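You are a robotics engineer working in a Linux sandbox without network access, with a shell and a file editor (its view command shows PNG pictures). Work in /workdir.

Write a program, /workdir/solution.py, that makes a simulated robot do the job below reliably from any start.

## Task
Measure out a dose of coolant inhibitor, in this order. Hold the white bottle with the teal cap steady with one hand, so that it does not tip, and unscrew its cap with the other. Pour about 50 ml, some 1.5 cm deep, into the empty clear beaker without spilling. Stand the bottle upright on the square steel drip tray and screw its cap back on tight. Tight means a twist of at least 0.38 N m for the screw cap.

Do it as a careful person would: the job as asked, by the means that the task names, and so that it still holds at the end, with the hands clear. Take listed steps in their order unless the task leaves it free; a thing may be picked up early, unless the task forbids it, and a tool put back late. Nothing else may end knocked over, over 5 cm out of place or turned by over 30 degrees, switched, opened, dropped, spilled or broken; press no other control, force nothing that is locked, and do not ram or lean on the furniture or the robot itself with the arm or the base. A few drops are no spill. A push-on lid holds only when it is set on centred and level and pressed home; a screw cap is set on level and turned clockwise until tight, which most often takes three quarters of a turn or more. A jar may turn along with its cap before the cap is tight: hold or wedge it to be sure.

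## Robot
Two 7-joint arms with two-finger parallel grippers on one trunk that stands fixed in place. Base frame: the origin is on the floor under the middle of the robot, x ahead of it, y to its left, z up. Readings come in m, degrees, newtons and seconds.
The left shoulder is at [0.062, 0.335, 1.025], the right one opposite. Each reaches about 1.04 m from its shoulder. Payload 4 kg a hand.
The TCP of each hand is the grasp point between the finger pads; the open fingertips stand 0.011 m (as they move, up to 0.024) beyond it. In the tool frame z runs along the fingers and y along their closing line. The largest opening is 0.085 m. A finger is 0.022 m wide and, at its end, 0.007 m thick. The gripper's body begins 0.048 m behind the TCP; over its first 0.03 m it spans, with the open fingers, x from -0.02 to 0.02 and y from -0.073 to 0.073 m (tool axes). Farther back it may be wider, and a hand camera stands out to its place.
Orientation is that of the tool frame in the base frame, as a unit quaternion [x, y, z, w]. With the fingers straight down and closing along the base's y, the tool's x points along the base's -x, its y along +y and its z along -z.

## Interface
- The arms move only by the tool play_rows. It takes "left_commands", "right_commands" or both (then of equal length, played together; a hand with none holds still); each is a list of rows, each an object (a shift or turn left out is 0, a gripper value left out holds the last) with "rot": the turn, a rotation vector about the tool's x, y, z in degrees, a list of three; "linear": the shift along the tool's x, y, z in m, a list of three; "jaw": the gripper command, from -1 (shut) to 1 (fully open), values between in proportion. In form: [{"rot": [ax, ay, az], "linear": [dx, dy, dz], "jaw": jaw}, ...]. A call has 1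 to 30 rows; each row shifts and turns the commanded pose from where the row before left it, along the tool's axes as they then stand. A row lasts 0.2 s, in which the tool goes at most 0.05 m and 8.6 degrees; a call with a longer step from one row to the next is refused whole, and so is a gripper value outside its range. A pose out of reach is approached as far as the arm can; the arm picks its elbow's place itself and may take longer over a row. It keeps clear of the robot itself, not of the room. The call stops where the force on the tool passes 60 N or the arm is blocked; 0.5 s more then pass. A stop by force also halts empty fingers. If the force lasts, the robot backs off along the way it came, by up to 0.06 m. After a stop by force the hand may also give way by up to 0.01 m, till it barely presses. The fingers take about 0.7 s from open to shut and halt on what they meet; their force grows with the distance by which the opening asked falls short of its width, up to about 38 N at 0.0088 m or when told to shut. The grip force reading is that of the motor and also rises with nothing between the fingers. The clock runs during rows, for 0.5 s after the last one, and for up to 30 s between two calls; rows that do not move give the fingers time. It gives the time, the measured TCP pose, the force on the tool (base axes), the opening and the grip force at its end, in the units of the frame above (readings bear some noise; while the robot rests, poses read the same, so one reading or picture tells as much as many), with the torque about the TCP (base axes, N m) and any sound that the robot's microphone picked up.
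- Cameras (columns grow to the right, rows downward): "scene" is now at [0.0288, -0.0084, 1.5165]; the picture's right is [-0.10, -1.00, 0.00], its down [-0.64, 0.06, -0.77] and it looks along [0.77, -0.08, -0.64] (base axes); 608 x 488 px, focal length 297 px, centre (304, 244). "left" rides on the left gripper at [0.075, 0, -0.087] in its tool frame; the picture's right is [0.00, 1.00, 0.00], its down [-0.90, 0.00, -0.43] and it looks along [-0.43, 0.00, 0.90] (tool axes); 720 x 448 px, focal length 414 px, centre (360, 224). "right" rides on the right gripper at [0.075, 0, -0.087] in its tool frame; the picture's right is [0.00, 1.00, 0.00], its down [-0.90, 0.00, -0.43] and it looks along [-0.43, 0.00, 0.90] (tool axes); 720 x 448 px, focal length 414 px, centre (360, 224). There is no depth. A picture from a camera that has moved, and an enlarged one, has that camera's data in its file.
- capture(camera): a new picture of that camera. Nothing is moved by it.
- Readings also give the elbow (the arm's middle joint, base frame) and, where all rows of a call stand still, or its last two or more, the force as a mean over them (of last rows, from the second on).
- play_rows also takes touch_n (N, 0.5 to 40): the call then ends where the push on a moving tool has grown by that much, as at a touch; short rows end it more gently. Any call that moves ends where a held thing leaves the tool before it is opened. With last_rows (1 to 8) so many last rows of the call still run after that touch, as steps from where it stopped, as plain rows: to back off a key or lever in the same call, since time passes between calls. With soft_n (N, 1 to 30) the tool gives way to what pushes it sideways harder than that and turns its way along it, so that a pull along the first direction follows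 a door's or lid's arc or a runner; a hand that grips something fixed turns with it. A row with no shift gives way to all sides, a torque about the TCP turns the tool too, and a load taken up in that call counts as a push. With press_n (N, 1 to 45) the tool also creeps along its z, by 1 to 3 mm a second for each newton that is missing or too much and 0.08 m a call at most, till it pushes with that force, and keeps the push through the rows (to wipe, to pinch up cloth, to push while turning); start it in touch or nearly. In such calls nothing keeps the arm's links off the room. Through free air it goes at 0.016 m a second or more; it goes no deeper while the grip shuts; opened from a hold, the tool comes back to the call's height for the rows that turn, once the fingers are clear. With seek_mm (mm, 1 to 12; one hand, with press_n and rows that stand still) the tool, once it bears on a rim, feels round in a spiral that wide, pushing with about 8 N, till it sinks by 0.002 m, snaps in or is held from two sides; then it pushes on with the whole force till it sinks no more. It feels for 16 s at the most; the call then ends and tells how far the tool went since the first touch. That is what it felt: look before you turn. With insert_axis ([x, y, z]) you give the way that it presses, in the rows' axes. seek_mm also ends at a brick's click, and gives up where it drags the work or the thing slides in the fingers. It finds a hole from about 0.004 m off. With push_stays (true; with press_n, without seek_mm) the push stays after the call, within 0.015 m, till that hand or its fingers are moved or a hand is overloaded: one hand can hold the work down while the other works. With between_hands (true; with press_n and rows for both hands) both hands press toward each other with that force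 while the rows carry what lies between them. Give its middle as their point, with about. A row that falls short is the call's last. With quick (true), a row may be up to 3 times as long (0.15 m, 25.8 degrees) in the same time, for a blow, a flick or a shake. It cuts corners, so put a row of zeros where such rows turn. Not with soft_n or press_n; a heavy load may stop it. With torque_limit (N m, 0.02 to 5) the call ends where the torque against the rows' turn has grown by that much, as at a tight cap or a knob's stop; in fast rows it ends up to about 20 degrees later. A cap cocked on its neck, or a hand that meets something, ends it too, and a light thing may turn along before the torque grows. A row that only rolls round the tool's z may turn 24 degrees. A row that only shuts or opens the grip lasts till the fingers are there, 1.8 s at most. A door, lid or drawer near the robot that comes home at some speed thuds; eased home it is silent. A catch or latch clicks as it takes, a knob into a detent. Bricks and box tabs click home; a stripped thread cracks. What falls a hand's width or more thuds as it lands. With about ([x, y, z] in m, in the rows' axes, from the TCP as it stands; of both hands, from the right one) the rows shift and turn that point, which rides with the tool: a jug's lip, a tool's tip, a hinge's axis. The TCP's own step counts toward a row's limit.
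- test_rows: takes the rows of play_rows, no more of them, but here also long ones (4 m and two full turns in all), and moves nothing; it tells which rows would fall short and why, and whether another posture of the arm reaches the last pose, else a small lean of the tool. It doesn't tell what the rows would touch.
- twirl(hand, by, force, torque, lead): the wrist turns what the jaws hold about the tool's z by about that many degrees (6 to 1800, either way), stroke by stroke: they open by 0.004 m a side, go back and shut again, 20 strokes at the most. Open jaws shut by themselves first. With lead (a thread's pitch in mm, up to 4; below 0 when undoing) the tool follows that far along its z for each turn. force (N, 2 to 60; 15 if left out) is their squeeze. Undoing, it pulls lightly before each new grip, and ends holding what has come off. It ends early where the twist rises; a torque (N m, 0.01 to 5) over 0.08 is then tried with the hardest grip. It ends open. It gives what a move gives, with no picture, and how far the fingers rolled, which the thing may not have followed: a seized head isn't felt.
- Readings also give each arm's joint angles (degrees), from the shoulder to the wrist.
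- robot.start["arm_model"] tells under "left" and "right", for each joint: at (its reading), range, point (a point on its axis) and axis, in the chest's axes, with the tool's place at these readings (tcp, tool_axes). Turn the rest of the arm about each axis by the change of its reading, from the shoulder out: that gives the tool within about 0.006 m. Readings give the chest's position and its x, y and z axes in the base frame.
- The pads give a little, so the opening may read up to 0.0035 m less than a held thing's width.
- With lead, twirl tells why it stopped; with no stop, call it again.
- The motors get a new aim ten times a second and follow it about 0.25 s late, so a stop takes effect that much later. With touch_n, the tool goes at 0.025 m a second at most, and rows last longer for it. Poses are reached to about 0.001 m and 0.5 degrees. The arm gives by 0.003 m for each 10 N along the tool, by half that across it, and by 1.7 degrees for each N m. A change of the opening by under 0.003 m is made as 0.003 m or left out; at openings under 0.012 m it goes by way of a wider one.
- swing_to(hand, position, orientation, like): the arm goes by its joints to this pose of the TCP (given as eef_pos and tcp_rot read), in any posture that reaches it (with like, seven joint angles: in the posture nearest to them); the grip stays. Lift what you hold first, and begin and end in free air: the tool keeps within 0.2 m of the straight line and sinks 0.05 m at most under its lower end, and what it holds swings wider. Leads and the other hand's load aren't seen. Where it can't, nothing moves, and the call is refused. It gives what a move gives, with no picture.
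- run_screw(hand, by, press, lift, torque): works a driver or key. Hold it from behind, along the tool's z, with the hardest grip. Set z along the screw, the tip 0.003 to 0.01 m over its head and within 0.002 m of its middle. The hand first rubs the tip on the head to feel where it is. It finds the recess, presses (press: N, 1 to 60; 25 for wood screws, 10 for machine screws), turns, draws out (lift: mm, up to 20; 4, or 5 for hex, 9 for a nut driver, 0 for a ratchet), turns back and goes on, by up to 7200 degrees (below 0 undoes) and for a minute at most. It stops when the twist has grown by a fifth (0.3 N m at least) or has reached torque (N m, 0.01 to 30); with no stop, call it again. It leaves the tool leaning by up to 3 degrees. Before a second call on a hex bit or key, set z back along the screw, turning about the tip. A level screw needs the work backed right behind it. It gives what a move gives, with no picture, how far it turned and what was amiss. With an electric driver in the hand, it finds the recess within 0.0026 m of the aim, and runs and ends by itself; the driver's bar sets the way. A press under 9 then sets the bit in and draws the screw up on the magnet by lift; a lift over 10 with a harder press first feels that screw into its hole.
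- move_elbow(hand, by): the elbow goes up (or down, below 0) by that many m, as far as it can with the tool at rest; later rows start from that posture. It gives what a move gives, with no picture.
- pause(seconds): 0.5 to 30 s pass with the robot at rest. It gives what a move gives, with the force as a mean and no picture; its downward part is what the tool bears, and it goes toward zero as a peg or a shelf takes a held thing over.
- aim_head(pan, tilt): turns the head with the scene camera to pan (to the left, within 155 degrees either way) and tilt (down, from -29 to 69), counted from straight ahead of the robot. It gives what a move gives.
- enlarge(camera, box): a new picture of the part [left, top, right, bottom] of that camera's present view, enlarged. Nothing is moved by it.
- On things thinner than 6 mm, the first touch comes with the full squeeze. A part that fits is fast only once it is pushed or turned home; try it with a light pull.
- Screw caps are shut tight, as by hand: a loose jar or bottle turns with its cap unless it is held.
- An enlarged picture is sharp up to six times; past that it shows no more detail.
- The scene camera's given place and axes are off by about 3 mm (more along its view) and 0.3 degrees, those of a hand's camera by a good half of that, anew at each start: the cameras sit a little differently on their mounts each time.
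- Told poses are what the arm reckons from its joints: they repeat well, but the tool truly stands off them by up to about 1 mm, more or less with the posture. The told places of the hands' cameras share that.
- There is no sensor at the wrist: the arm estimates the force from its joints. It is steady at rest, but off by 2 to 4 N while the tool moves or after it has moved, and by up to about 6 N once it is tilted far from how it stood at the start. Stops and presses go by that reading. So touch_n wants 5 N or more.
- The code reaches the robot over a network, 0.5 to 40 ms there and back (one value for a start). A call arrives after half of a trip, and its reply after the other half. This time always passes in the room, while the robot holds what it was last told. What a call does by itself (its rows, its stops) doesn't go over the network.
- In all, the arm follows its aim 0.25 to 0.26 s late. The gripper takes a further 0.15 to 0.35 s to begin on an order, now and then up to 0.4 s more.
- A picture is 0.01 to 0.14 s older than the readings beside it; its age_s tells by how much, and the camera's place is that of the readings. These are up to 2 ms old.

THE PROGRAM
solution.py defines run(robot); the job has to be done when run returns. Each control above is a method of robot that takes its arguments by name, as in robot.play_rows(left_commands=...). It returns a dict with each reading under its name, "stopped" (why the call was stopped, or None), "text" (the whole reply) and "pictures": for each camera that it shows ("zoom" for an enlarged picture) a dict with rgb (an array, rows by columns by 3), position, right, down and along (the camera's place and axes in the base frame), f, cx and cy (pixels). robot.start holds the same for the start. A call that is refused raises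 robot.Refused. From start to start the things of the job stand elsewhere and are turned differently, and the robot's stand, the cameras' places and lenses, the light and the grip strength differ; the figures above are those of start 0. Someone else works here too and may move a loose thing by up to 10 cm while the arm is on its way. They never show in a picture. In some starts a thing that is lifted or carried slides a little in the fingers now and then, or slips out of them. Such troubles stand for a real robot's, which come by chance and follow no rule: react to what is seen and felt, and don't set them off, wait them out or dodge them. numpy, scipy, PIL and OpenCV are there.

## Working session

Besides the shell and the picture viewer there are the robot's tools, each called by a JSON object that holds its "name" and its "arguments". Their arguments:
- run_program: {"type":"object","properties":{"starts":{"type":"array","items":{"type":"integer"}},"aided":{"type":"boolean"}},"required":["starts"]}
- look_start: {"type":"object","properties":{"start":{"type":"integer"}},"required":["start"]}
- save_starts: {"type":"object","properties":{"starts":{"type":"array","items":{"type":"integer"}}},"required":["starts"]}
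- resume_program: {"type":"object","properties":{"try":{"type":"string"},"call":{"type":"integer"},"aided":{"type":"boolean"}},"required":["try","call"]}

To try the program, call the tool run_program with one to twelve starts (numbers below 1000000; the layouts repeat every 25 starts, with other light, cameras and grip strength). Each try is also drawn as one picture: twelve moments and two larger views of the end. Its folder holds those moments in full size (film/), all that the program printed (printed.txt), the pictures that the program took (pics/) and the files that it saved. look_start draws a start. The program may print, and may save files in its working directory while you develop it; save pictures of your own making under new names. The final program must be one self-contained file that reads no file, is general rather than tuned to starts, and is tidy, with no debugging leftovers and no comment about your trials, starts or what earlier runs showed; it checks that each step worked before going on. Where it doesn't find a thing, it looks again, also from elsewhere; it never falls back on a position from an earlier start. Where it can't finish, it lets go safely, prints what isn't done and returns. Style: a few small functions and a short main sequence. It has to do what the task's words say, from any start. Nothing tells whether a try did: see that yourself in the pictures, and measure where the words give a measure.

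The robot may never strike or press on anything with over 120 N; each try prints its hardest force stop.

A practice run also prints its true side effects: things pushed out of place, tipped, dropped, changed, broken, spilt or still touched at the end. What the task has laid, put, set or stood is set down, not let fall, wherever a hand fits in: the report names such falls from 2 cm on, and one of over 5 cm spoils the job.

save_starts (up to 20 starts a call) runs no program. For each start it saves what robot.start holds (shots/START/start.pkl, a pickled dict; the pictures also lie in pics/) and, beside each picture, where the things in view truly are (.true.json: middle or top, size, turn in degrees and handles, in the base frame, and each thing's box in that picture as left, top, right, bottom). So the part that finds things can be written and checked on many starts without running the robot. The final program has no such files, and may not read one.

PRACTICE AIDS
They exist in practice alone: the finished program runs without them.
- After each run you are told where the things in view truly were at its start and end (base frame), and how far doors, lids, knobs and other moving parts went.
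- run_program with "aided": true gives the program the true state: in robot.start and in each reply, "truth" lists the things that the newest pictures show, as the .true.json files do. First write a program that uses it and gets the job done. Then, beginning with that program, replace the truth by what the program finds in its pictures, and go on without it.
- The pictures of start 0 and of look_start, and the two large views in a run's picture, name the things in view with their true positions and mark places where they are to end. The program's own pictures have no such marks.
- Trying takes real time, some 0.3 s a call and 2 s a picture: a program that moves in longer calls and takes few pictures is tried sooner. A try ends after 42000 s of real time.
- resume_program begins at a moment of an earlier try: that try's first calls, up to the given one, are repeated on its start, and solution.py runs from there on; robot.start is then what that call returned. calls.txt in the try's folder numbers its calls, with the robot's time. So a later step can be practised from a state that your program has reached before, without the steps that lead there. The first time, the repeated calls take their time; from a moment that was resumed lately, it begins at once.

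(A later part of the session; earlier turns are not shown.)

View /workdir/v/m0.png

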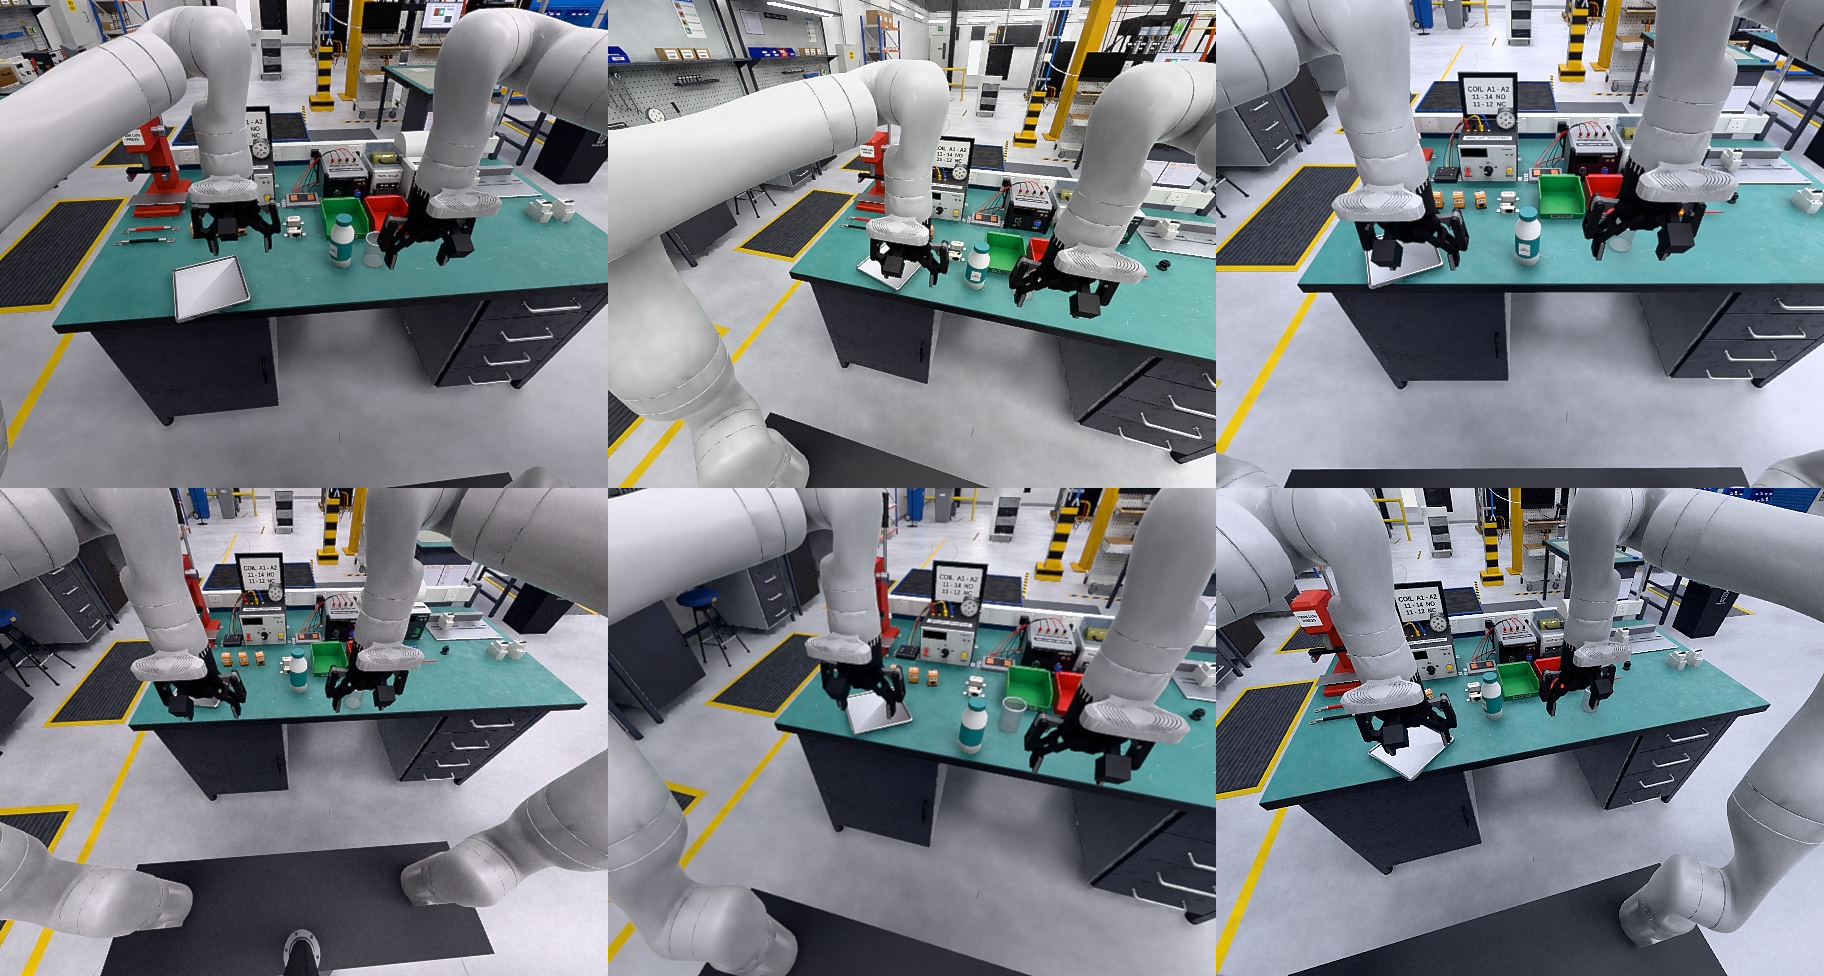

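View /workdir/v/m1.png

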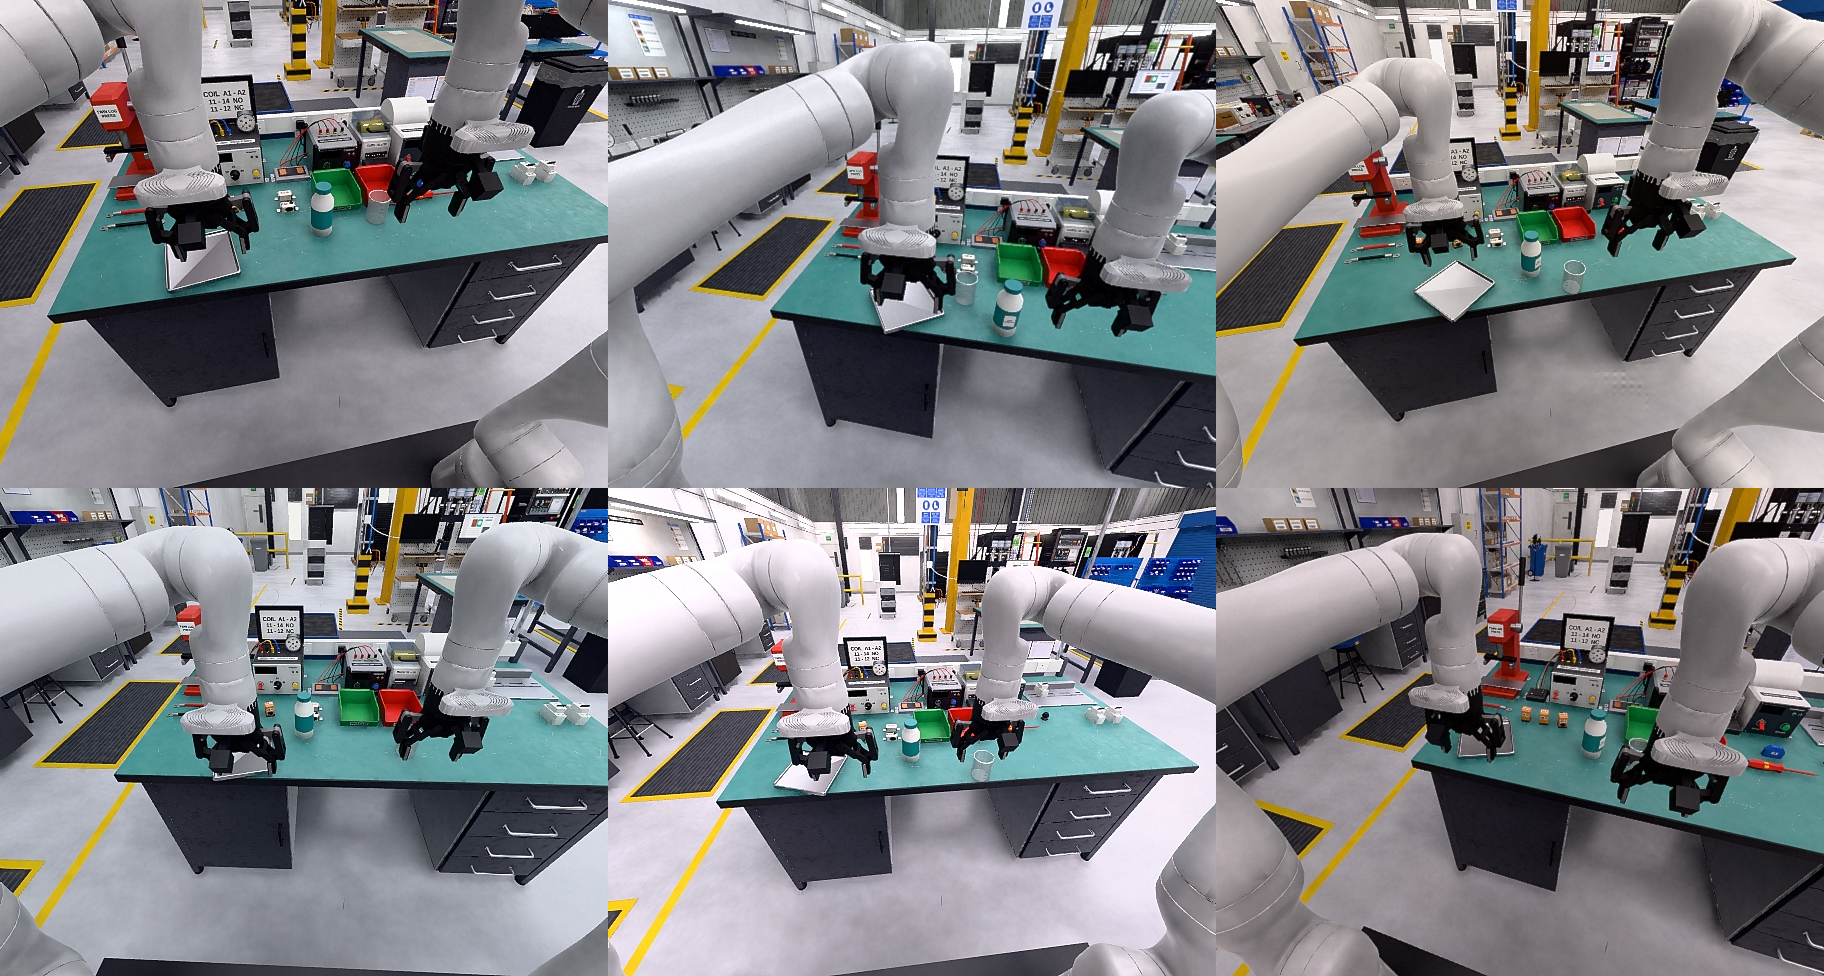

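```bash
cd /workdir; cat > kin.py <<'E'
import numpy as np, pickle, json
from scipy.spatial.transform import Rotation as Rot
S=pickle.load(open('/workdir/shots/0/start.pkl','rb'))
CH=np.array(S['chest position'])
class Arm:
    def __init__(s,hand):
        m=S['arm_model'][hand]
        s.q0=np.radians(m['at']); s.ax=np.array(m['axis']); s.ax/=np.linalg.norm(s.ax,axis=1)[:,None]
        s.pt=np.array(m['point'])+CH; s.tcp=np.array(m['tcp'])+CH; s.R0=np.array(m['tool_axes']).T
        s.rng=np.radians(m['range'])
    def fk(s,q):
        R=np.eye(3); t=np.zeros(3); A=[];P=[]
        for i in range(7):
            A.append(R@s.ax[i]); P.append(R@s.pt[i]+t)
            r=Rot.from_rotvec(s.ax[i]*(q[i]-s.q0[i])).as_matrix()
            t=t+R@(s.pt[i]-r@s.pt[i]); R=R@r
        return R@s.tcp+t,R@s.R0,np.array(A),np.array(P)
    def ik(s,p,Rt,q,n=100,margin=3):
        q=q.copy(); lo=s.rng[:,0]+np.radians(margin); hi=s.rng[:,1]-np.radians(margin)
        for k in range(n):
            x,R,A,P=s.fk(q)
            e=np.r_[p-x,0.3*Rot.from_matrix(Rt@R.T).as_rotvec()]
            if np.linalg.norm(e)<2e-4: return q,True
            J=np.r_[np.cross(A,x-P).T,0.3*A.T]
            for _ in range(3):
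                dq=J.T@np.linalg.solve(J@J.T+1e-4*np.eye(6),e)
                bad=((q<=lo)&(dq<0))|((q>=hi)&(dq>0))
                if not bad.any(): break
                J[:,bad]=0
            dq*=min(1,0.3/np.abs(dq).max())
            q=np.clip(q+dq,lo,hi)
        return q,False
def tool(az,pitch,cam_up=True):
    az,pitch=np.radians([az,pitch])
    z=np.array([np.cos(az)*np.cos(pitch),np.sin(az)*np.cos(pitch),-np.sin(pitch)])
    y=np.array([np.sin(az),-np.cos(az),0.])*(1 if cam_up else -1)
    return np.c_[np.cross(y,z),y,z]
def layouts():
    L=[]
    for i in range(25):
        T={}
        for j in (i,i+25):
          for c in ['scene','left','right']:
            try: th=json.load(open(f'/workdir/shots/{j}/pics/000_{c}.true.json'))['things']
            except FileNotFoundError: continue
            for t in th: T[t['name']]=np.array(t.get('centre',t.get('top')))
        L.append(T)
    return L
E
python3 -c "
from kin import *
for h in ['left','right']:
    a=Arm(h); print(np.round(a.fk(a.q0)[0],4), np.round(a.fk(np.zeros(7))[3],3).tolist(), np.round(a.fk(np.zeros(7))[2],2).tolist(),np.round(a.fk(np.zeros(7))[1],2).tolist())
import pickle
for i in range(0,40,4):
    s=pickle.load(open(f'shots/{i}/start.pkl','rb')); print(s['left_joint angles'],s['right_joint angles'])
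a=Arm('right')
for p,az in [((0.4,-0.5,1.05),0),((0.45,-0.55,1.05),10),((0.68,-0.185,0.92),-10),((0.6,-0.02,0.92),30),((0.74,0.36,0.93),45),((0.55,-0.2,0.92),0)]:
  for q in ([-45,16,-80,79,16,98,-33],[-45,60,-60,100,0,-60,0],[0,45,0,110,0,-60,-90]):
    q,ok=a.ik(np.array(p),tool(az,10),np.radians(q)); print(p,az,ok,np.round(np.degrees(q)),np.round(a.fk(q)[3][3],2))
"

```

```text
[0.4553 0.0628 1.1663] [[0.06, 0.33, 0.896], [0.06, 0.335, 1.025], [0.06, 0.342, 1.235], [0.06, 0.335, 1.446], [0.06, 0.329, 1.654], [0.06, 0.329, 1.76], [0.06, 0.329, 1.927]] [[0.0, 0.0, -1.0], [0.0, 1.0, 0.0], [-0.0, -0.0, 1.0], [-0.0, 1.0, 0.0], [-0.0, -0.0, 1.0], [0.0, 1.0, 0.0], [0.0, -0.0, 1.0]] [[-1.0, -0.0, 0.0], [0.0, -1.0, -0.0], [0.0, -0.0, 1.0]]
[ 0.39   -0.2431  1.1663] [[0.06, -0.33, 0.896], [0.06, -0.335, 1.025], [0.06, -0.342, 1.235], [0.06, -0.335, 1.446], [0.06, -0.329, 1.654], [0.06, -0.329, 1.76], [0.06, -0.329, 1.927]] [[0.0, 0.0, 1.0], [-0.0, 1.0, 0.0], [0.0, 0.0, -1.0], [0.0, 1.0, 0.0], [-0.0, 0.0, -1.0], [0.0, 1.0, 0.0], [0.0, 0.0, -1.0]] [[-1.0, -0.0, -0.0], [0.0, -1.0, -0.0], [-0.0, -0.0, 1.0]]
[26.8, 24.5, -13.4, 53.7, 5.6, 102.2, 142.2] [-45.0, 16.3, -80.4, 78.9, 16.2, 97.9, 147.3]
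[-13.0, 11.1, -41.0, 74.9, 7.3, 96.6, 153.5] [33.5, 4.9, 0.1, 79.4, 0.0, 95.7, 146.6]
[32.0, 25.4, -5.7, 51.8, 2.5, 102.9, 143.4] [104.0, -20.1, 66.0, 76.7, 19.6, 110.6, 147.9]
[28.7, 5.7, -5.9, 78.5, 0.6, 95.8, 145.5] [12.0, 2.8, -20.4, 81.7, 1.0, 95.5, 147.8]
[13.2, 3.1, -19.4, 81.5, 1.0, 95.5, 147.5] [37.4, 10.3, -0.6, 72.9, 0.1, 96.7, 142.0]
[58.0, -5.0, 28.9, 80.4, 2.5, 104.0, 151.5] [37.5, 10.5, -0.6, 72.7, 0.1, 96.7, 141.8]
[30.4, 4.4, -2.8, 79.9, 0.1, 95.7, 146.9] [10.3, 3.5, -22.9, 81.3, 1.3, 95.6, 147.0]
[26.7, 9.6, -12.0, 65.8, 2.0, 104.9, 142.0] [32.6, 5.5, -0.4, 70.3, 0.1, 104.4, 146.8]
[36.0, 8.1, -0.1, 75.7, 0.0, 96.2, 144.0] [30.1, 4.4, -2.3, 71.9, 0.1, 103.7, 147.7]
[62.0, -2.6, 33.3, 74.9, 1.5, 107.3, 151.7] [33.6, 5.4, 0.3, 73.3, 0.0, 101.3, 146.7]
(0.4, -0.5, 1.05) 0 False [-129.   70. -100.  142.  138.    8.  -71.] [-0.2  -0.63  1.18]
(0.4, -0.5, 1.05) 0 False [-132.   52.  -85.  142.   77.  -20.   -9.] [-0.16 -0.57  1.29]
(0.4, -0.5, 1.05) 0 False [-132.   52.  -85.  142.   77.  -20.   -9.] [-0.16 -0.57  1.29]
(0.45, -0.55, 1.05) 10 True [-119.   81.  -99.  133.  104.   11.  -27.] [-0.15 -0.69  1.1 ]
(0.45, -0.55, 1.05) 10 True [-116.   47.  -66.  134.   87.  -35.  -15.] [-0.08 -0.6   1.32]
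(0.45, -0.55, 1.05) 10 True [-44.  30.  37. 136.  85. -96. -21.] [ 0.21 -0.48  1.39]
(0.68, -0.185, 0.92) -10 True [  11.   57.  -30.  119.  142.   90. -156.] [ 0.41 -0.27  1.25]
(0.68, -0.185, 0.92) -10 True [  1.  65. -46. 119. -33. -99.  36.] [ 0.44 -0.33  1.21]
(0.68, -0.185, 0.92) -10 True [ 50.  55.  26. 121. -42. -60. -11.] [ 0.28 -0.07  1.27]
(0.6, -0.02, 0.92) 30 True [ 54.  56.  33. 131.   1. -82. -28.] [ 0.27 -0.05  1.26]
(0.6, -0.02, 0.92) 30 True [ -2.  64. -44. 130.   1. -82.  39.] [ 0.43 -0.35  1.22]
(0.6, -0.02, 0.92) 30 True [ 46.  53.  22. 131.   1. -82. -18.] [ 0.3  -0.09  1.28]
(0.74, 0.36, 0.93) 45 True [  31.   79.  -45.   50.  169.   26. -126.] [ 0.42 -0.12  1.11]
(0.74, 0.36, 0.93) 45 True [ 33.  77. -38.  50. -10. -25.  45.] [ 0.41 -0.11  1.12]
(0.74, 0.36, 0.93) 45 True [ 52.  72.  17.  51.   4. -23. -19.] [ 0.31 -0.02  1.15]
(0.55, -0.2, 0.92) 0 False [-140.  -35. -172.  142.  142.   67. -172.] [ 0.23 -0.16  1.37]
(0.55, -0.2, 0.92) 0 False [   9.   64.  -37.  142.  -34. -114.   18.] [ 0.43 -0.28  1.22]
(0.55, -0.2, 0.92) 0 False [   9.   64.  -37.  142.  -34. -114.   18.] [ 0.43 -0.28  1.22]
```

```bash
cd /workdir; cat > lib0.py <<'E'
import numpy as np, cv2, time, pickle
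from scipy.spatial.transform import Rotation as Rot

def tool(az,pitch,cam_up=True):
    az,pitch=np.radians([az,pitch])
    z=np.array([np.cos(az)*np.cos(pitch),np.sin(az)*np.cos(pitch),-np.sin(pitch)])
    y=np.array([np.sin(az),-np.cos(az),0.])*(1 if cam_up else -1)
    return np.c_[np.cross(y,z),y,z]
def project(pic,P):
    d=np.asarray(P,float)-pic['position']; z=d@pic['along']
    return np.stack([pic['cx']+pic['f']*(d@pic['right'])/z,pic['cy']+pic['f']*(d@pic['down'])/z],-1)
class Rig:
    def __init__(s,robot):
        s.robot=robot; s.last=robot.start; s.truth={}; s.note(robot.start)
    def note(s,r):
        for t in r.get('truth',[]) or []:
            s.truth[t['name']+('_top' if 'top' in t else '')]=t
    def call(s,name,**k):
        r=getattr(s.robot,name)(**k); s.note(r)
        if 'left_eef_pos' in r: s.last=r
        return r
    def pose(s,h):
        return np.array(s.last[h+'_eef_pos']),Rot.from_quat(s.last[h+'_tcp_rot']).as_matrix()
    def rows(s,h,path,step=0.04,turn=8):
        p,R=s.pose(h); out=[]
        for p1,R1 in path:
            w=Rot.from_matrix(R.T@R1).as_rotvec()
            n=max(1,int(np.ceil(max(np.linalg.norm(p1-p)/step,np.degrees(np.linalg.norm(w))/turn))))
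            d=(p1-p)/n
            for i in range(n):
                out.append({'rot':np.degrees(w/n).tolist(),'linear':(R.T@d).tolist()})
                R=R@Rot.from_rotvec(w/n).as_matrix()
            p=np.array(p1)
        return out
    def play(s,h,rows,**k):
        for i in range(0,len(rows),30):
            r=s.call('play_rows',**{h+'_commands':rows[i:i+30]},**k)
            if r['stopped']: print('STOP',r['stopped']); break
        return r
    def go(s,h,p,R=None,step=0.04,turn=8,**k):
        R=s.pose(h)[1] if R is None else R
        return s.play(h,s.rows(h,[(np.array(p,float),R)],step,turn),**k)
    def jaw(s,h,j):
        return s.play(h,[{'jaw':j}])
    def zoom(s,pic,P,half,cam='scene'):
        u,v=project(pic,P); h=half*pic['f']/((np.array(P)-pic['position'])@pic['along'])
        return s.call('enlarge',camera=cam,box=[int(u-h),int(v-h),int(u+h),int(v+h)])['pictures']['zoom']
    def cap(s,cam):
        return s.call('capture',camera=cam)['pictures'][cam]
    def show(s,tag,h):
        L=s.last; print(tag,'t',L['time_s'],h,L[h+'_eef_pos'],'F',L[h+'_force'],'T',L[h+'_torque'],'w',L[h+'_gripper_width'],L[h+'_grip_force'],'q',L[h+'_joint angles'],L['stopped'])
E
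cat > e1.py <<'E'
def run(robot):
    g=Rig(robot)
    print(robot.start.keys()); print(robot.start.get('truth'))
    r=g.go('left',[0.35,0.62,1.2]); print(r['text']); print(r.keys(), r['pictures'].keys())
    g.go('right',[0.35,-0.62,1.2])
    r=g.call('aim_head',pan=0,tilt=42); print(r['text'], r['pictures'].keys())
    pic=g.cap('scene')
    for n in ['inhibitor bottle','clean beaker','drip tray']:
        z=g.zoom(pic,g.truth[n]['centre'],0.15); print({k:(v if k!='rgb' else v.shape) for k,v in z.items()})
    b=np.array(g.truth['inhibitor bottle']['centre'])
    R=tool(0,10)
    p=np.array([b[0],b[1],0.92])-0.14*R[:,2]
    r=g.call('swing_to',hand='right',position=(p+[0,0,0.15]).tolist(),orientation=Rot.from_matrix(R).as_quat().tolist(),like=[-2,55,-44,130,1,-82,39]); print(r['text'])
    g.cap('right'); g.cap('scene')
    g.go('right',p); g.show('pre','right')
    g.cap('right'); pic=g.cap('scene')
    g.zoom(pic,p,0.25)
    r=g.call('test_rows',right_commands=[{'linear':[0,0,0.9]}]); print(r)
E
cat lib0.py e1.py > solution.py
```

```text
(no output)
```

{"name": "run_program", "arguments": {"starts": [0], "aided": true}}

```text
start 0: the program ran to its end; ended at 20 s after 15 calls; force stops 0; side effects: none; picture: runs/003_start0/film.png
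truly, at the start (base frame, m): inhibitor bottle middle [0.718, -0.195, 0.945], turned -144.0 degrees; clean beaker middle [0.711, -0.304, 0.908], turned -146.0 degrees; drip tray top [0.646, 0.204, 0.867], turned 15.0 degrees; screw cap middle [0.718, -0.195, 1.025], turned -144.0 degrees; drip tray middle [0.646, 0.204, 0.869], turned 15.0 degrees
truly, at the end (base frame, m): inhibitor bottle middle [0.718, -0.195, 0.945], turned -144.0 degrees; clean beaker middle [0.711, -0.304, 0.908], turned -146.0 degrees; drip tray top [0.646, 0.204, 0.867], turned 15.0 degrees; screw cap middle [0.718, -0.195, 1.025], turned -144.0 degrees; fuse middle [0.87, -0.062, 0.876], turned -90.0 degrees; picking bin middle [0.91, -0.242, 0.895], turned -90.0 degrees; fuse middle [0.94, -0.062, 0.874], turned -90.0 degrees; picking bin middle [0.91, -0.412, 0.895], turned -90.0 degrees; drip tray middle [0.646, 0.204, 0.869], turned 15.0 degrees
e_s': 0.114, 'rgb': (488, 608, 3)}
time_s: 18.6
left_eef_pos: [0.3613, 0.5621, 1.1961]
left_tcp_rot: [0.0, 1.0, -0.001, 0.0]
left_force: [-1.1, -2.6, 1.7]
left_torque: [0.35, -0.36, 0.05]
left_gripper_width: 0.0852
left_grip_force: 0.0
left_joint angles: [-81.3, 39.0, -105.4, 66.3, 43.3, 117.7, 175.4]
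left_elbow: [0.0857, 0.589, 1.3547]
right_eef_pos: [0.5803, -0.1951, 1.0941]
right_tcp_rot: [0.767, 0.001, 0.642, 0.001]
right_force: [1.6, -1.5, -0.8]
right_torque: [0.12, -0.1, 0.09]
right_gripper_width: 0.0852
right_grip_force: 0.0
right_joint angles: [20.0, 16.5, -14.3, 137.3, -39.8, -60.6, 20.4]
right_elbow: [0.1728, -0.2949, 1.429]
chest position: [-0.0002, 0.0, 1.0248]
chest axes: [[1.0, 0.0, 0.0], [0.0, 1.0, 0.0], [0.0, 0.0, 1.0]]
head pan, tilt: [-0.1, 42.0]
pre t 19.9 right [0.5798, -0.1945, 0.9441] F [-1.2, -1.7, -1.5] T [0.13, -0.08, 0.33] w 0.0852 0.1 q [23.9, 49.0, -10.8, 142.5, -31.8, -93.6, 1.3] None
{'stopped': None, 'text': 'right hand would fall short: row 1 (row 1: the arm is stretched; short by 0.396 m and 0.0 degrees; no clear posture reaches the last pose from here)', 'right hand would fall short': 'row 1 (row 1: the arm is stretched; short by 0.396 m and 0.0 degrees; no clear posture reaches the last pose from here)', 'truth': [{'name': 'inhibitor bottle', 'centre': [0.718, -0.195, 0.945], 'size': [0.068, 0.066, 0.17], 'yaw': -144.0, 'tilt': 0, 'foot_top_z': [0.86, 1.03]}, {'name': 'clean beaker', 'centre': [0.711, -0.304, 0.908], 'size': [0.068, 0.067, 0.095], 'yaw': -146.0, 'tilt': 0, 'foot_top_z': [0.86, 0.955]}, {'name': 'drip tray', 'top': [0.646, 0.204, 0.867], 'size': [0.14, 0.14], 'yaw': 15.0}, {'name': 'screw cap', 'centre': [0.718, -0.195, 1.025], 'size': [0.047, 0.047, 0.016], 'yaw': -144.0, 'tilt': 0, 'foot_top_z': [1.017, 1.033]}, {'name': 'fuse', 'centre': [0.87, -0.062, 0.876], 'size': [0.08, 0.028, 0.032], 'yaw': -90.0, 'tilt': 0, 'foot_top_z': [0.86, 0.892]}, {'name': 'picking bin', 'centre': [0.91, -0.242, 0.895], 'size': [0.145, 0.181, 0.07], 'yaw': -90.0, 'tilt': 0, 'foot_top_z': [0.86, 0.93]}, {'name': 'fuse', 'centre': [0.94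, -0.062, 0.874], 'size': [0.08, 0.028, 0.028], 'yaw': -90.0, 'tilt': 0, 'foot_top_z': [0.86, 0.888]}, {'name': 'picking bin', 'centre': [0.91, -0.412, 0.895], 'size': [0.145, 0.181, 0.07], 'yaw': -90.0, 'tilt': 0, 'foot_top_z': [0.86, 0.93]}, {'name': 'drip tray', 'centre': [0.646, 0.204, 0.869], 'size': [0.2, 0.2, 0.018], 'yaw': 15.0, 'tilt': 0, 'foot_top_z': [0.86, 0.878]}], 'pictures': {}}
```

```bash
cd /workdir; ls -R runs/003_start0 | head -70; cat runs/003_start0/calls.txt | cut -c1-200; sed -n 3,26p runs/003_start0/printed.txt | cut -c1-700; grep -a "^{'pos" runs/003_start0/printed.txt
```

```text
runs/003_start0:
calls.txt
film
film.png
pics
printed.txt
solution.py

runs/003_start0/film:
00_0s.png
01_5s.png
02_5s.png
03_9s.png
04_9s.png
05_19s.png
06_19s.png
07_19s.png
08_19s.png
09_20s.png
10_20s.png
11_20s.png

runs/003_start0/pics:
000_left.json
000_left.png
000_right.json
000_right.png
000_scene.json
000_scene.png
005_scene.json
005_scene.png
006_zoom.json
006_zoom.png
007_zoom.json
007_zoom.png
008_zoom.json
008_zoom.png
011_right.json
011_right.png
012_scene.json
012_scene.png
014_right.json
014_right.png
015_scene.json
015_scene.png
016_zoom.json
016_zoom.png
1 5.3 s play_rows
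2 7.8 s play_rows
3 8.8 s aim_head
4 8.8 s capture
5 8.9 s enlarge
6 8.9 s enlarge
7 8.9 s enlarge
8 18.6 s swing_to
9 18.6 s capture
10 18.6 s capture
11 19.9 s play_rows
12 19.9 s capture
13 19.9 s capture
14 20.0 s enlarge
15 20.0 s test_rows
time_s: 5.3
left_eef_pos: [0.3614, 0.562, 1.1961]
left_tcp_rot: [0.0, 1.0, 0.0, 0.0]
left_force: [-0.4, -0.3, 0.6]
left_torque: [-0.05, 0.11, -0.01]
left_gripper_width: 0.0852
left_grip_force: 0.1
left_joint angles: [-81.2, 39.0, -105.4, 66.3, 43.3, 117.7, 175.4]
left_elbow: [0.0857, 0.589, 1.3547]
left hand out of reach, approached as far as the arm can: row 14 (row 14: joint 6, 7 at its end (1 is at the shoulder); short by 0.02 m and 0.0 degrees)
right_eef_pos: [0.3902, -0.2434, 1.1661]
right_tcp_rot: [0.0, 1.0, 0.001, 0.0]
right_force: [0.6, -0.4, 0.0]
right_torque: [0.09, 0.0, 0.11]
right_gripper_width: 0.0852
right_grip_force: 0.0
right_joint angles: [-45.1, 16.3, -80.4, 78.9, 16.2, 97.9, 147.3]
right_elbow: [0.1311, -0.417, 1.4299]
left joints allow a turn about the tool's z of: [0.0, -360.0]
chest position: [-0.0002, 0.0, 1.0248]
chest axes: [[1.0, 0.0, 0.0], [0.0, 1.0, 0.0], [0.0, 0.0, 1.0]]
head pan, tilt: [-5.7, 39.7]
dict_keys(['stopped', 'text', 'time_s', 'left_eef_pos', 'left_tcp_rot', 'left_force', 'left_torque', 'left_gripper_width', 'left_grip_force', 'left_joint angles', 'left_elbow', 'left hand out of reach, approached as far as the arm can', 'right_eef_pos', 'right_tcp_rot', 'right_force', 'right_torque', 'right_gripper_width', 'right_grip_force', 'right_joint angles', 'right_elbow', "left joints allow a turn about the tool's z of", 'chest position', 'chest axes', 'head pan, tilt', 'truth', 'pictures']) dict_keys([])
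time_s: 8.8
{'position': array([ 2.7600e-02, -2.0000e-04,  1.5131e+00]), 'right': array([-0.0015, -1.    ,  0.    ]), 'down': array([-0.6695,  0.001 , -0.7429]), 'along': array([ 0.7429, -0.0011, -0.6695]), 'f': 1448.7, 'cx': -8.3, 'cy': 312.3, 'age_s': 0.097, 'rgb': (488, 608, 3)}
{'position': array([ 2.7600e-02, -1.0000e-04,  1.5131e+00]), 'right': array([-0.0015, -1.    ,  0.    ]), 'down': array([-0.6695,  0.001 , -0.7429]), 'along': array([ 0.7428, -0.0011, -0.6695]), 'f': 1478.3, 'cx': -184.0, 'cy': 258.9, 'age_s': 0.094, 'rgb': (488, 608, 3)}
{'position': array([ 2.7600e-02, -1.0000e-04,  1.5131e+00]), 'right': array([-0.0015, -1.    ,  0.    ]), 'down': array([-0.6695,  0.001 , -0.7428]), 'along': array([ 0.7428, -0.0011, -0.6695]), 'f': 1448.7, 'cx': 640.7, 'cy': 141.5, 'age_s': 0.114, 'rgb': (488, 608, 3)}
```

```bash
cd /workdir; cat > mont.py <<'E'
import sys
from PIL import Image, ImageDraw
def mont(files,out,cols=3,scale=1.0):
    ims=[Image.open(f).convert('RGB') for f in files]
    w=int(max(i.width for i in ims)*scale); h=int(max(i.height for i in ims)*scale)
    rows=(len(ims)+cols-1)//cols
    W=Image.new('RGB',(w*min(cols,len(ims)),h*rows))
    for k,(i,f) in enumerate(zip(ims,files)):
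        i=i.resize((int(i.width*scale),int(i.height*scale)),Image.LANCZOS)
        ImageDraw.Draw(i).text((3,3),'/'.join(f.split('/')[-3::2]),fill=(255,255,0))
        W.paste(i,((k%cols)*w,(k//cols)*h))
    W.save(out)
if __name__=='__main__':
    mont(sys.argv[3:],'/workdir/v/m.png',int(sys.argv[1]),float(sys.argv[2]))
E
cd runs/003_start0/pics; python3 /workdir/mont.py 3 0.9 006_zoom.png 008_zoom.png 016_zoom.png 011_right.png 014_right.png 005_scene.png
```

```text
(no output)
```

View /workdir/v/m.png

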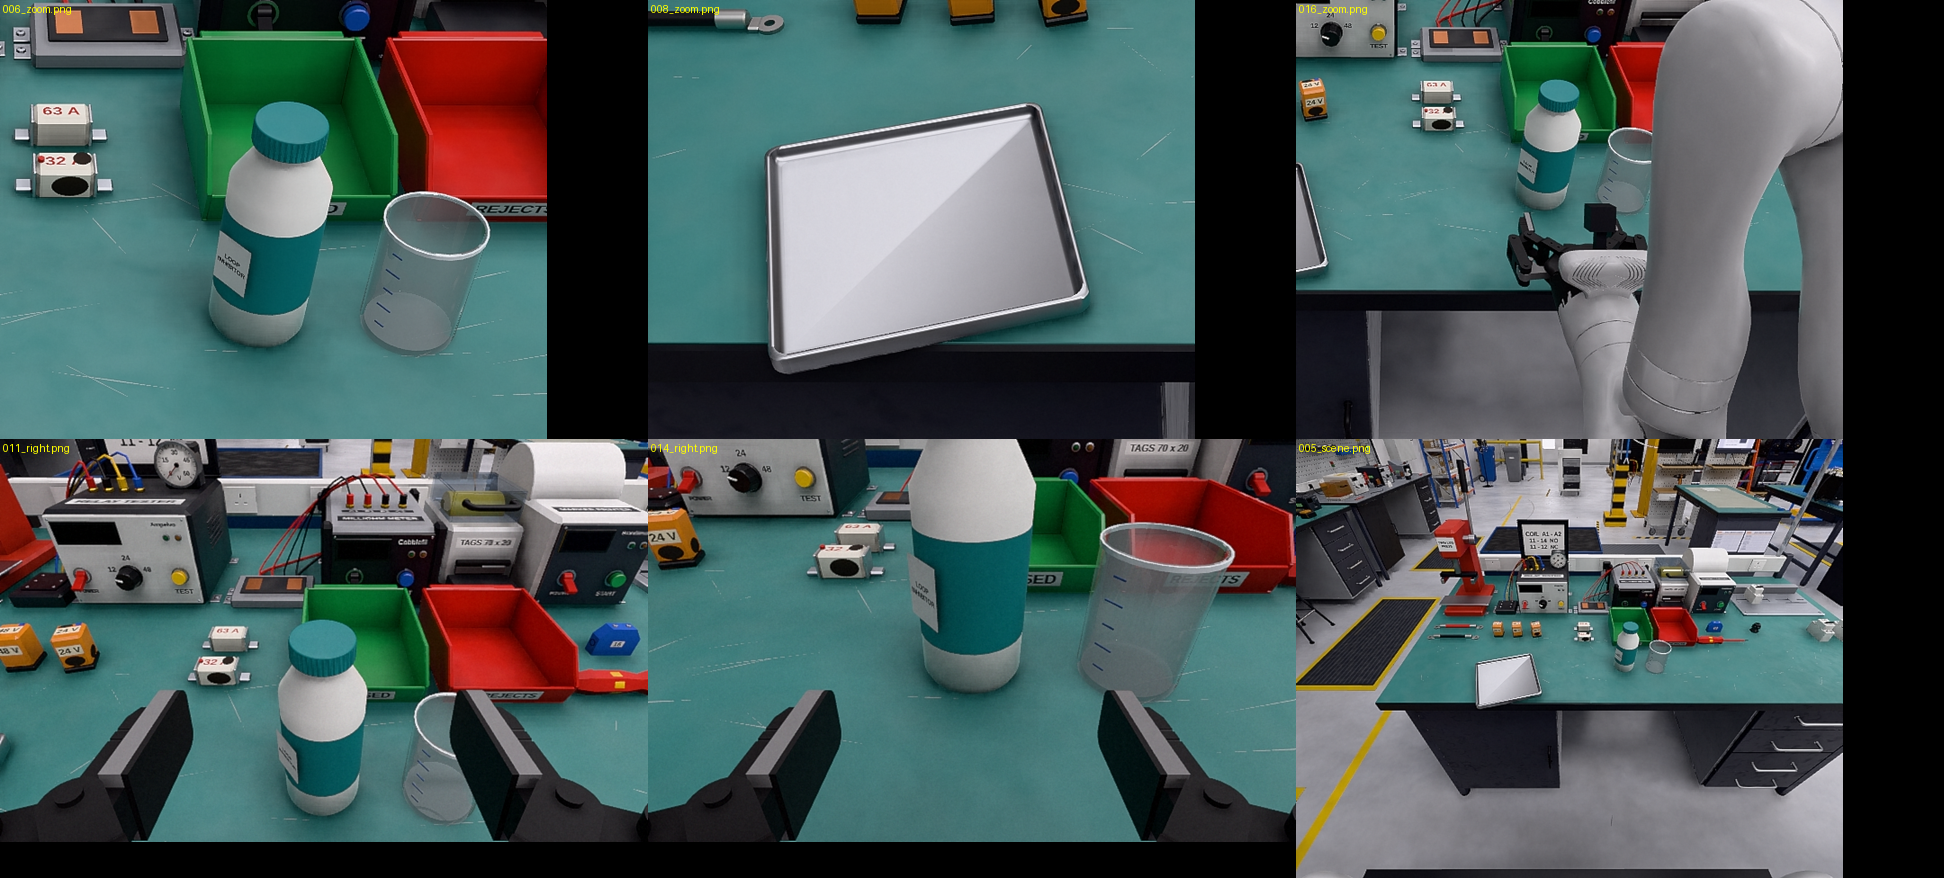

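```bash
cd /workdir; cat > ov.py <<'E'
import json, numpy as np, cv2
from PIL import Image
def load(f):
    p={k:(np.array(v) if isinstance(v,list) else v) for k,v in json.load(open(f[:-4]+'.json')).items()}
    p['rgb']=np.array(Image.open(f).convert('RGB')); return p
def project(pic,P):
    d=np.asarray(P,float)-pic['position']; z=d@pic['along']
    return np.stack([pic['cx']+pic['f']*(d@pic['right'])/z,pic['cy']+pic['f']*(d@pic['down'])/z],-1)
def circ(c,r,z,n=120):
    a=np.linspace(0,2*np.pi,n); return np.c_[c[0]+r*np.cos(a),c[1]+r*np.sin(a),np.full(n,z)]
def draw(pic,curves,box,k=3,col=(255,0,255)):
    im=cv2.resize(pic['rgb'][box[1]:box[3],box[0]:box[2]],None,fx=k,fy=k,interpolation=cv2.INTER_CUBIC)
    for c in curves:
        uv=(project(pic,c)-box[:2])*k
        for u in uv[::2]: cv2.circle(im,tuple(np.round(u).astype(int)),1,col,-1)
    return im
E
python3 -c "
from ov import *
b=(0.718,-0.195);k=(0.711,-0.304)
C=[circ(b,.033,z) for z in (.865,.885,.955,.985)]+[circ(b,.0235,z) for z in (1.017,1.033)]+[circ(k,.0335,.955),circ(k,.031,.86)]
p=load('runs/003_start0/pics/011_right.png'); a=draw(p,C,np.array([280,180,540,440]),3)
p=load('runs/003_start0/pics/014_right.png'); c=draw(p,C,np.array([270,0,660,312]),2.5)
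Image.fromarray(np.hstack([a,c])).save('v/m.png')
"
cat > e2.py <<'E'
def T(g,n):
    g.call('pause',seconds=0.5); g.cap('scene'); t=g.truth[n]; return t
def run(robot):
    g=Rig(robot)
    b=np.array(g.truth['inhibitor bottle']['centre'])
    RL=tool(-20,60)
    r=g.call('swing_to',hand='left',position=[0.45,0.45,1.2],orientation=Rot.from_matrix(RL).as_quat().tolist(),like=[-20,20,-20,90,10,60,-30]); g.show('L','left')
    R=tool(10,10)
    p=np.array([b[0],b[1],0.92])
    r=g.call('swing_to',hand='right',position=(p-0.12*R[:,2]+[0,0,0.15]).tolist(),orientation=Rot.from_matrix(R).as_quat().tolist(),like=[-10,55,-50,130,1,-82,45]); g.show('R','right')
    g.call('aim_head',pan=0,tilt=42)
    g.cap('right')
    b=np.array(g.truth['inhibitor bottle']['centre']); p=np.array([b[0],b[1],0.92])
    g.go('right',p-0.12*R[:,2],R); g.show('pre','right')
    g.go('right',p,R,step=0.02); g.show('at','right'); g.cap('right')
    g.jaw('right',-1); g.show('grip','right'); g.cap('right')
    g.go('right',p+[0,0,0.03],R,step=0.01); g.show('lift','right')
    s=np.array([0.68,0.0,0.92]); R=tool(35,10)
    g.go('right',s+[0,0,0.03],R,step=0.02,turn=4); g.show('carry','right')
    g.go('right',s-[0,0,0.01],R,step=0.005,touch_n=6); g.show('down','right'); print(g.last['text'])
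    g.cap('right'); pic=g.cap('scene'); print(g.truth['inhibitor bottle'])
    c=np.array(g.truth['inhibitor bottle']['centre']); c[2]=1.025
    RL=tool(-60,60); pl=c-0.008*RL[:,2]
    g.go('left',pl+[0,0,0.1],RL); g.show('above','left'); g.cap('left'); g.zoom(pic,c,0.15)
    g.go('left',pl,RL,step=0.02); g.show('atcap','left'); g.cap('left'); g.zoom(pic,c,0.15)
    g.jaw('left',-1); g.show('grip','left'); g.cap('left'); g.zoom(pic,c,0.15)
    az=-60
    for i in range(8):
        az+=10; RL=tool(az,60)
        r=g.go('left',c-0.008*RL[:,2],RL,turn=5); g.show('turn','left'); g.show('   ','right'); 
        g.cap('left'); print(g.truth['screw cap'],g.truth['inhibitor bottle']['yaw'],g.truth['inhibitor bottle']['tilt'],[k for k in r if 'sound' in k or 'short' in k or 'reach' in k])
    g.zoom(pic,c,0.15)
E
cat lib0.py e2.py > solution.py
```

```text
(no output)
```

View /workdir/v/m.png

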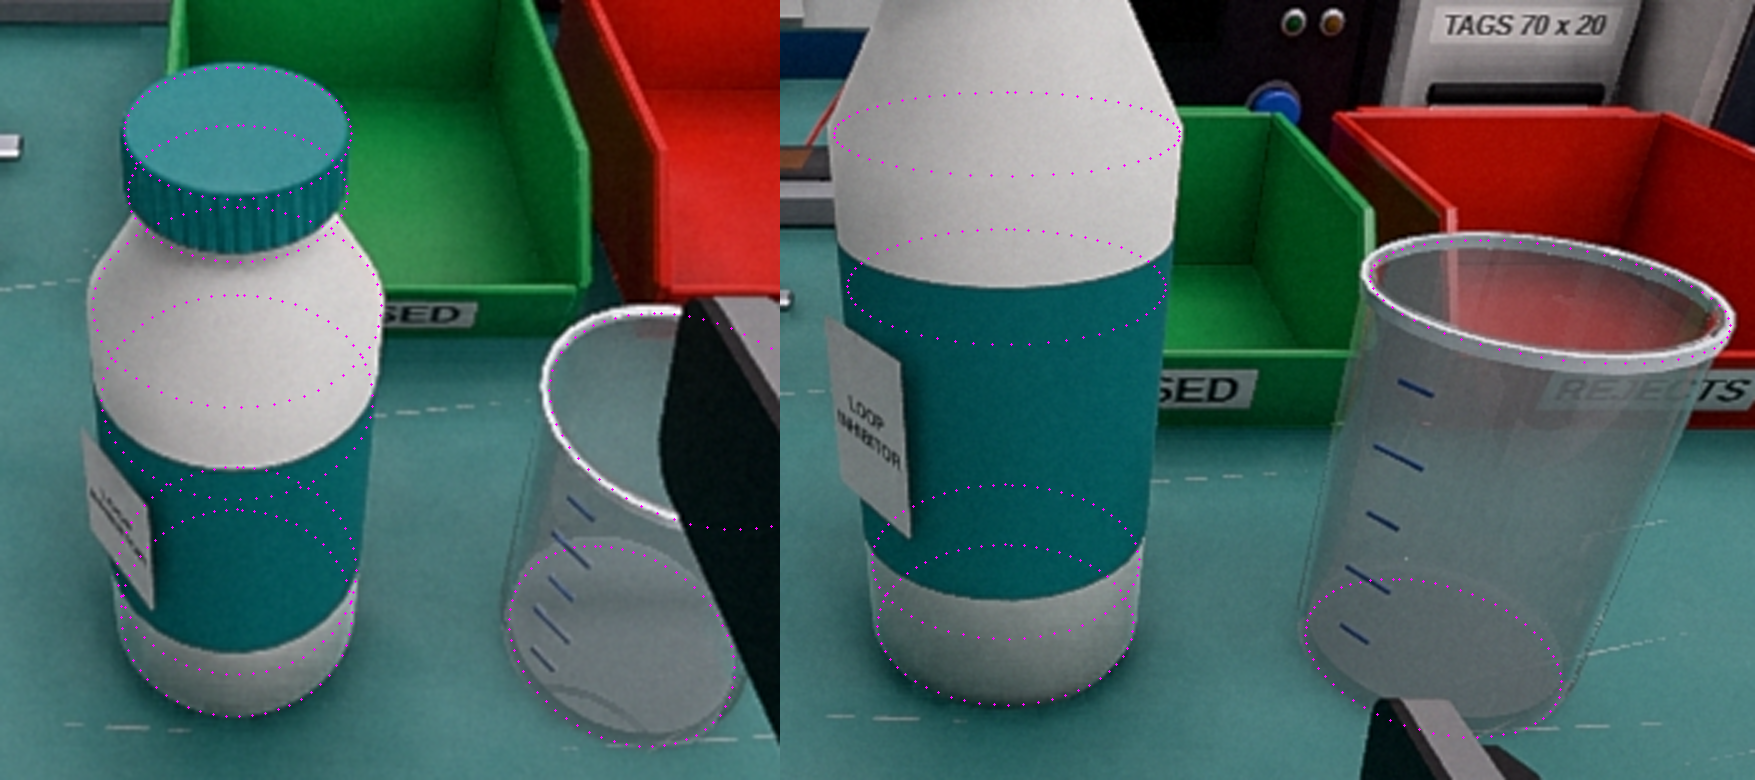

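{"name": "run_program", "arguments": {"starts": [0], "aided": true}}

```text
start 0: the program ran to its end; ended at 42 s after 40 calls; force stops 0; side effects: inhibitor bottle is still touched; inhibitor bottle/cap is still touched; picture: runs/004_start0/film.png
truly, at the start (base frame, m): inhibitor bottle middle [0.718, -0.195, 0.945], turned -144.0 degrees; clean beaker middle [0.711, -0.304, 0.908], turned -146.0 degrees; drip tray top [0.646, 0.204, 0.867], turned 15.0 degrees; screw cap middle [0.718, -0.195, 1.025], turned -144.0 degrees; drip tray middle [0.646, 0.204, 0.869], turned 15.0 degrees
truly, at the end (base frame, m): inhibitor bottle middle [0.68, 0.0, 0.945], turned -119.0 degrees; clean beaker middle [0.712, -0.304, 0.908], turned -146.0 degrees; drip tray top [0.646, 0.204, 0.867], turned 15.0 degrees; screw cap middle [0.68, 0.0, 1.026], turned -39.0 degrees; fuse middle [0.87, -0.062, 0.876], turned -90.0 degrees; drip tray middle [0.646, 0.204, 0.869], turned 15.0 degrees; relay middle [0.9, 0.13, 0.887], turned -74.0 degrees; fuse middle [0.94, -0.062, 0.874], turned -90.0 degrees; relay middle [0.9, 0.205, 0.887], turned -82.0 degrees; picking bin middle [0.91, -0.242, 0.895], turned -90.0 degrees; relay middle [0.9, 0.28, 0.887], turned -90.0 degrees; relay tester test button middle [1.042, 0.032, 0.92], slid to -0.0 (shut 0.0, open 0.004); relay tester volts dial middle [1.037, 0.11, 0.92], turned to 0.0 degrees (shut 0.0, open 140.0); relay tester power switch middle [1.034, 0.188, 0.912], turned to -0.0 degrees (shut 0.0, open 50.0); fuse tester power switch middle [1.034, -0.245, 0.91], turned to -0.0 degrees (shut 0.0, open 50.0)
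truly, parts that move: fuse tester power switch turns from 0 (shut) to 50 (open) degrees: -0 at the start, -0 to -0 on the way, -0 at the end; fuse tester test button slides from 0 (shut) to 4 (open) mm: -0 at the start, -0 to -0 on the way, -0 at the end; relay tester test button slides from 0 (shut) to 4 (open) mm: -0 at the start, -0 to -0 on the way, -0 at the end; relay tester volts dial turns from 0 (shut) to 140 (open) degrees: 0 at the start, 0 to 0 on the way, 0 at the end; relay tester power switch turns from 0 (shut) to 50 (open) degrees: -0 at the start, -0 to -0 on the way, -0 at the end
0, 1.3, -2.4] T [0.46, -0.63, 0.34] w 0.0653 37.6 q [-8.0, 65.8, -46.3, 113.7, 9.4, -60.2, 39.8] None
{'name': 'screw cap', 'centre': [0.68, 0.0, 1.026], 'size': [0.047, 0.047, 0.016], 'yaw': -89.0, 'tilt': 0, 'foot_top_z': [1.018, 1.034]} -119.0 0 []
turn t 37.9 left [0.6766, 0.0014, 1.0331] F [-3.1, -2.9, 6.1] T [0.16, 0.1, -0.09] w 0.0467 35.4 q [58.1, 42.7, 57.9, 69.6, -44.0, 56.5, 17.6] None
    t 37.9 right [0.6806, 0.0007, 0.9198] F [2.8, 1.9, -0.3] T [0.23, -0.22, 0.22] w 0.0653 37.4 q [-8.0, 65.8, -46.3, 113.7, 9.3, -60.2, 39.8] None
{'name': 'screw cap', 'centre': [0.68, 0.0, 1.026], 'size': [0.047, 0.047, 0.016], 'yaw': -79.0, 'tilt': 0, 'foot_top_z': [1.018, 1.034]} -119.0 0 []
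turn t 38.8 left [0.6763, 0.0008, 1.0331] F [-4.0, -1.8, 7.9] T [-0.08, -0.12, 0.3] w 0.0467 35.3 q [62.1, 45.9, 64.2, 67.9, -43.0, 58.3, 5.4] None
    t 38.8 right [0.6805, 0.0007, 0.9197] F [2.4, 2.3, -2.0] T [0.56, -0.44, 0.24] w 0.0653 37.4 q [-8.0, 65.8, -46.3, 113.7, 9.3, -60.2, 39.8] None
{'name': 'screw cap', 'centre': [0.68, 0.0, 1.026], 'size': [0.047, 0.047, 0.016], 'yaw': -69.0, 'tilt': 0, 'foot_top_z': [1.018, 1.034]} -119.0 0 []
turn t 39.9 left [0.6762, 0.0002, 1.0332] F [-3.9, -1.4, 8.9] T [-0.26, -0.17, -0.18] w 0.0467 35.0 q [64.2, 49.2, 68.5, 64.5, -40.9, 61.8, -7.8] None
    t 39.9 right [0.6804, 0.0006, 0.9197] F [1.5, 2.0, -2.3] T [0.45, -0.18, 0.0] w 0.0653 37.5 q [-8.1, 65.8, -46.3, 113.7, 9.4, -60.2, 39.8] None
{'name': 'screw cap', 'centre': [0.68, 0.0, 1.026], 'size': [0.047, 0.047, 0.016], 'yaw': -59.0, 'tilt': 0, 'foot_top_z': [1.018, 1.034]} -119.0 0 []
turn t 41.1 left [0.6762, -0.0009, 1.0335] F [-3.3, -3.0, 10.5] T [0.05, -0.01, 0.04] w 0.0467 35.4 q [64.5, 52.9, 72.0, 58.9, -39.2, 67.4, -21.1] None
    t 41.1 right [0.6804, 0.0006, 0.9197] F [1.4, 2.8, -0.1] T [0.05, -0.15, -0.29] w 0.0653 37.0 q [-8.1, 65.8, -46.3, 113.7, 9.3, -60.2, 39.7] None
{'name': 'screw cap', 'centre': [0.68, 0.0, 1.026], 'size': [0.047, 0.047, 0.016], 'yaw': -49.0, 'tilt': 0, 'foot_top_z': [1.018, 1.034]} -119.0 0 []
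turn t 42.0 left [0.6764, -0.0014, 1.0336] F [-5.6, -0.9, 11.6] T [-0.42, -0.35, -0.15] w 0.0467 35.4 q [63.3, 56.2, 74.4, 52.1, -37.9, 74.0, -33.5] None
    t 42.0 right [0.6804, 0.0006, 0.9197] F [2.2, 3.5, 0.4] T [0.44, -0.25, -0.05] w 0.0653 37.3 q [-8.0, 65.8, -46.3, 113.7, 9.3, -60.2, 39.8] None
{'name': 'screw cap', 'centre': [0.68, 0.0, 1.026], 'size': [0.047, 0.047, 0.016], 'yaw': -39.0, 'tilt': 0, 'foot_top_z': [1.018, 1.034]} -119.0 0 []
```

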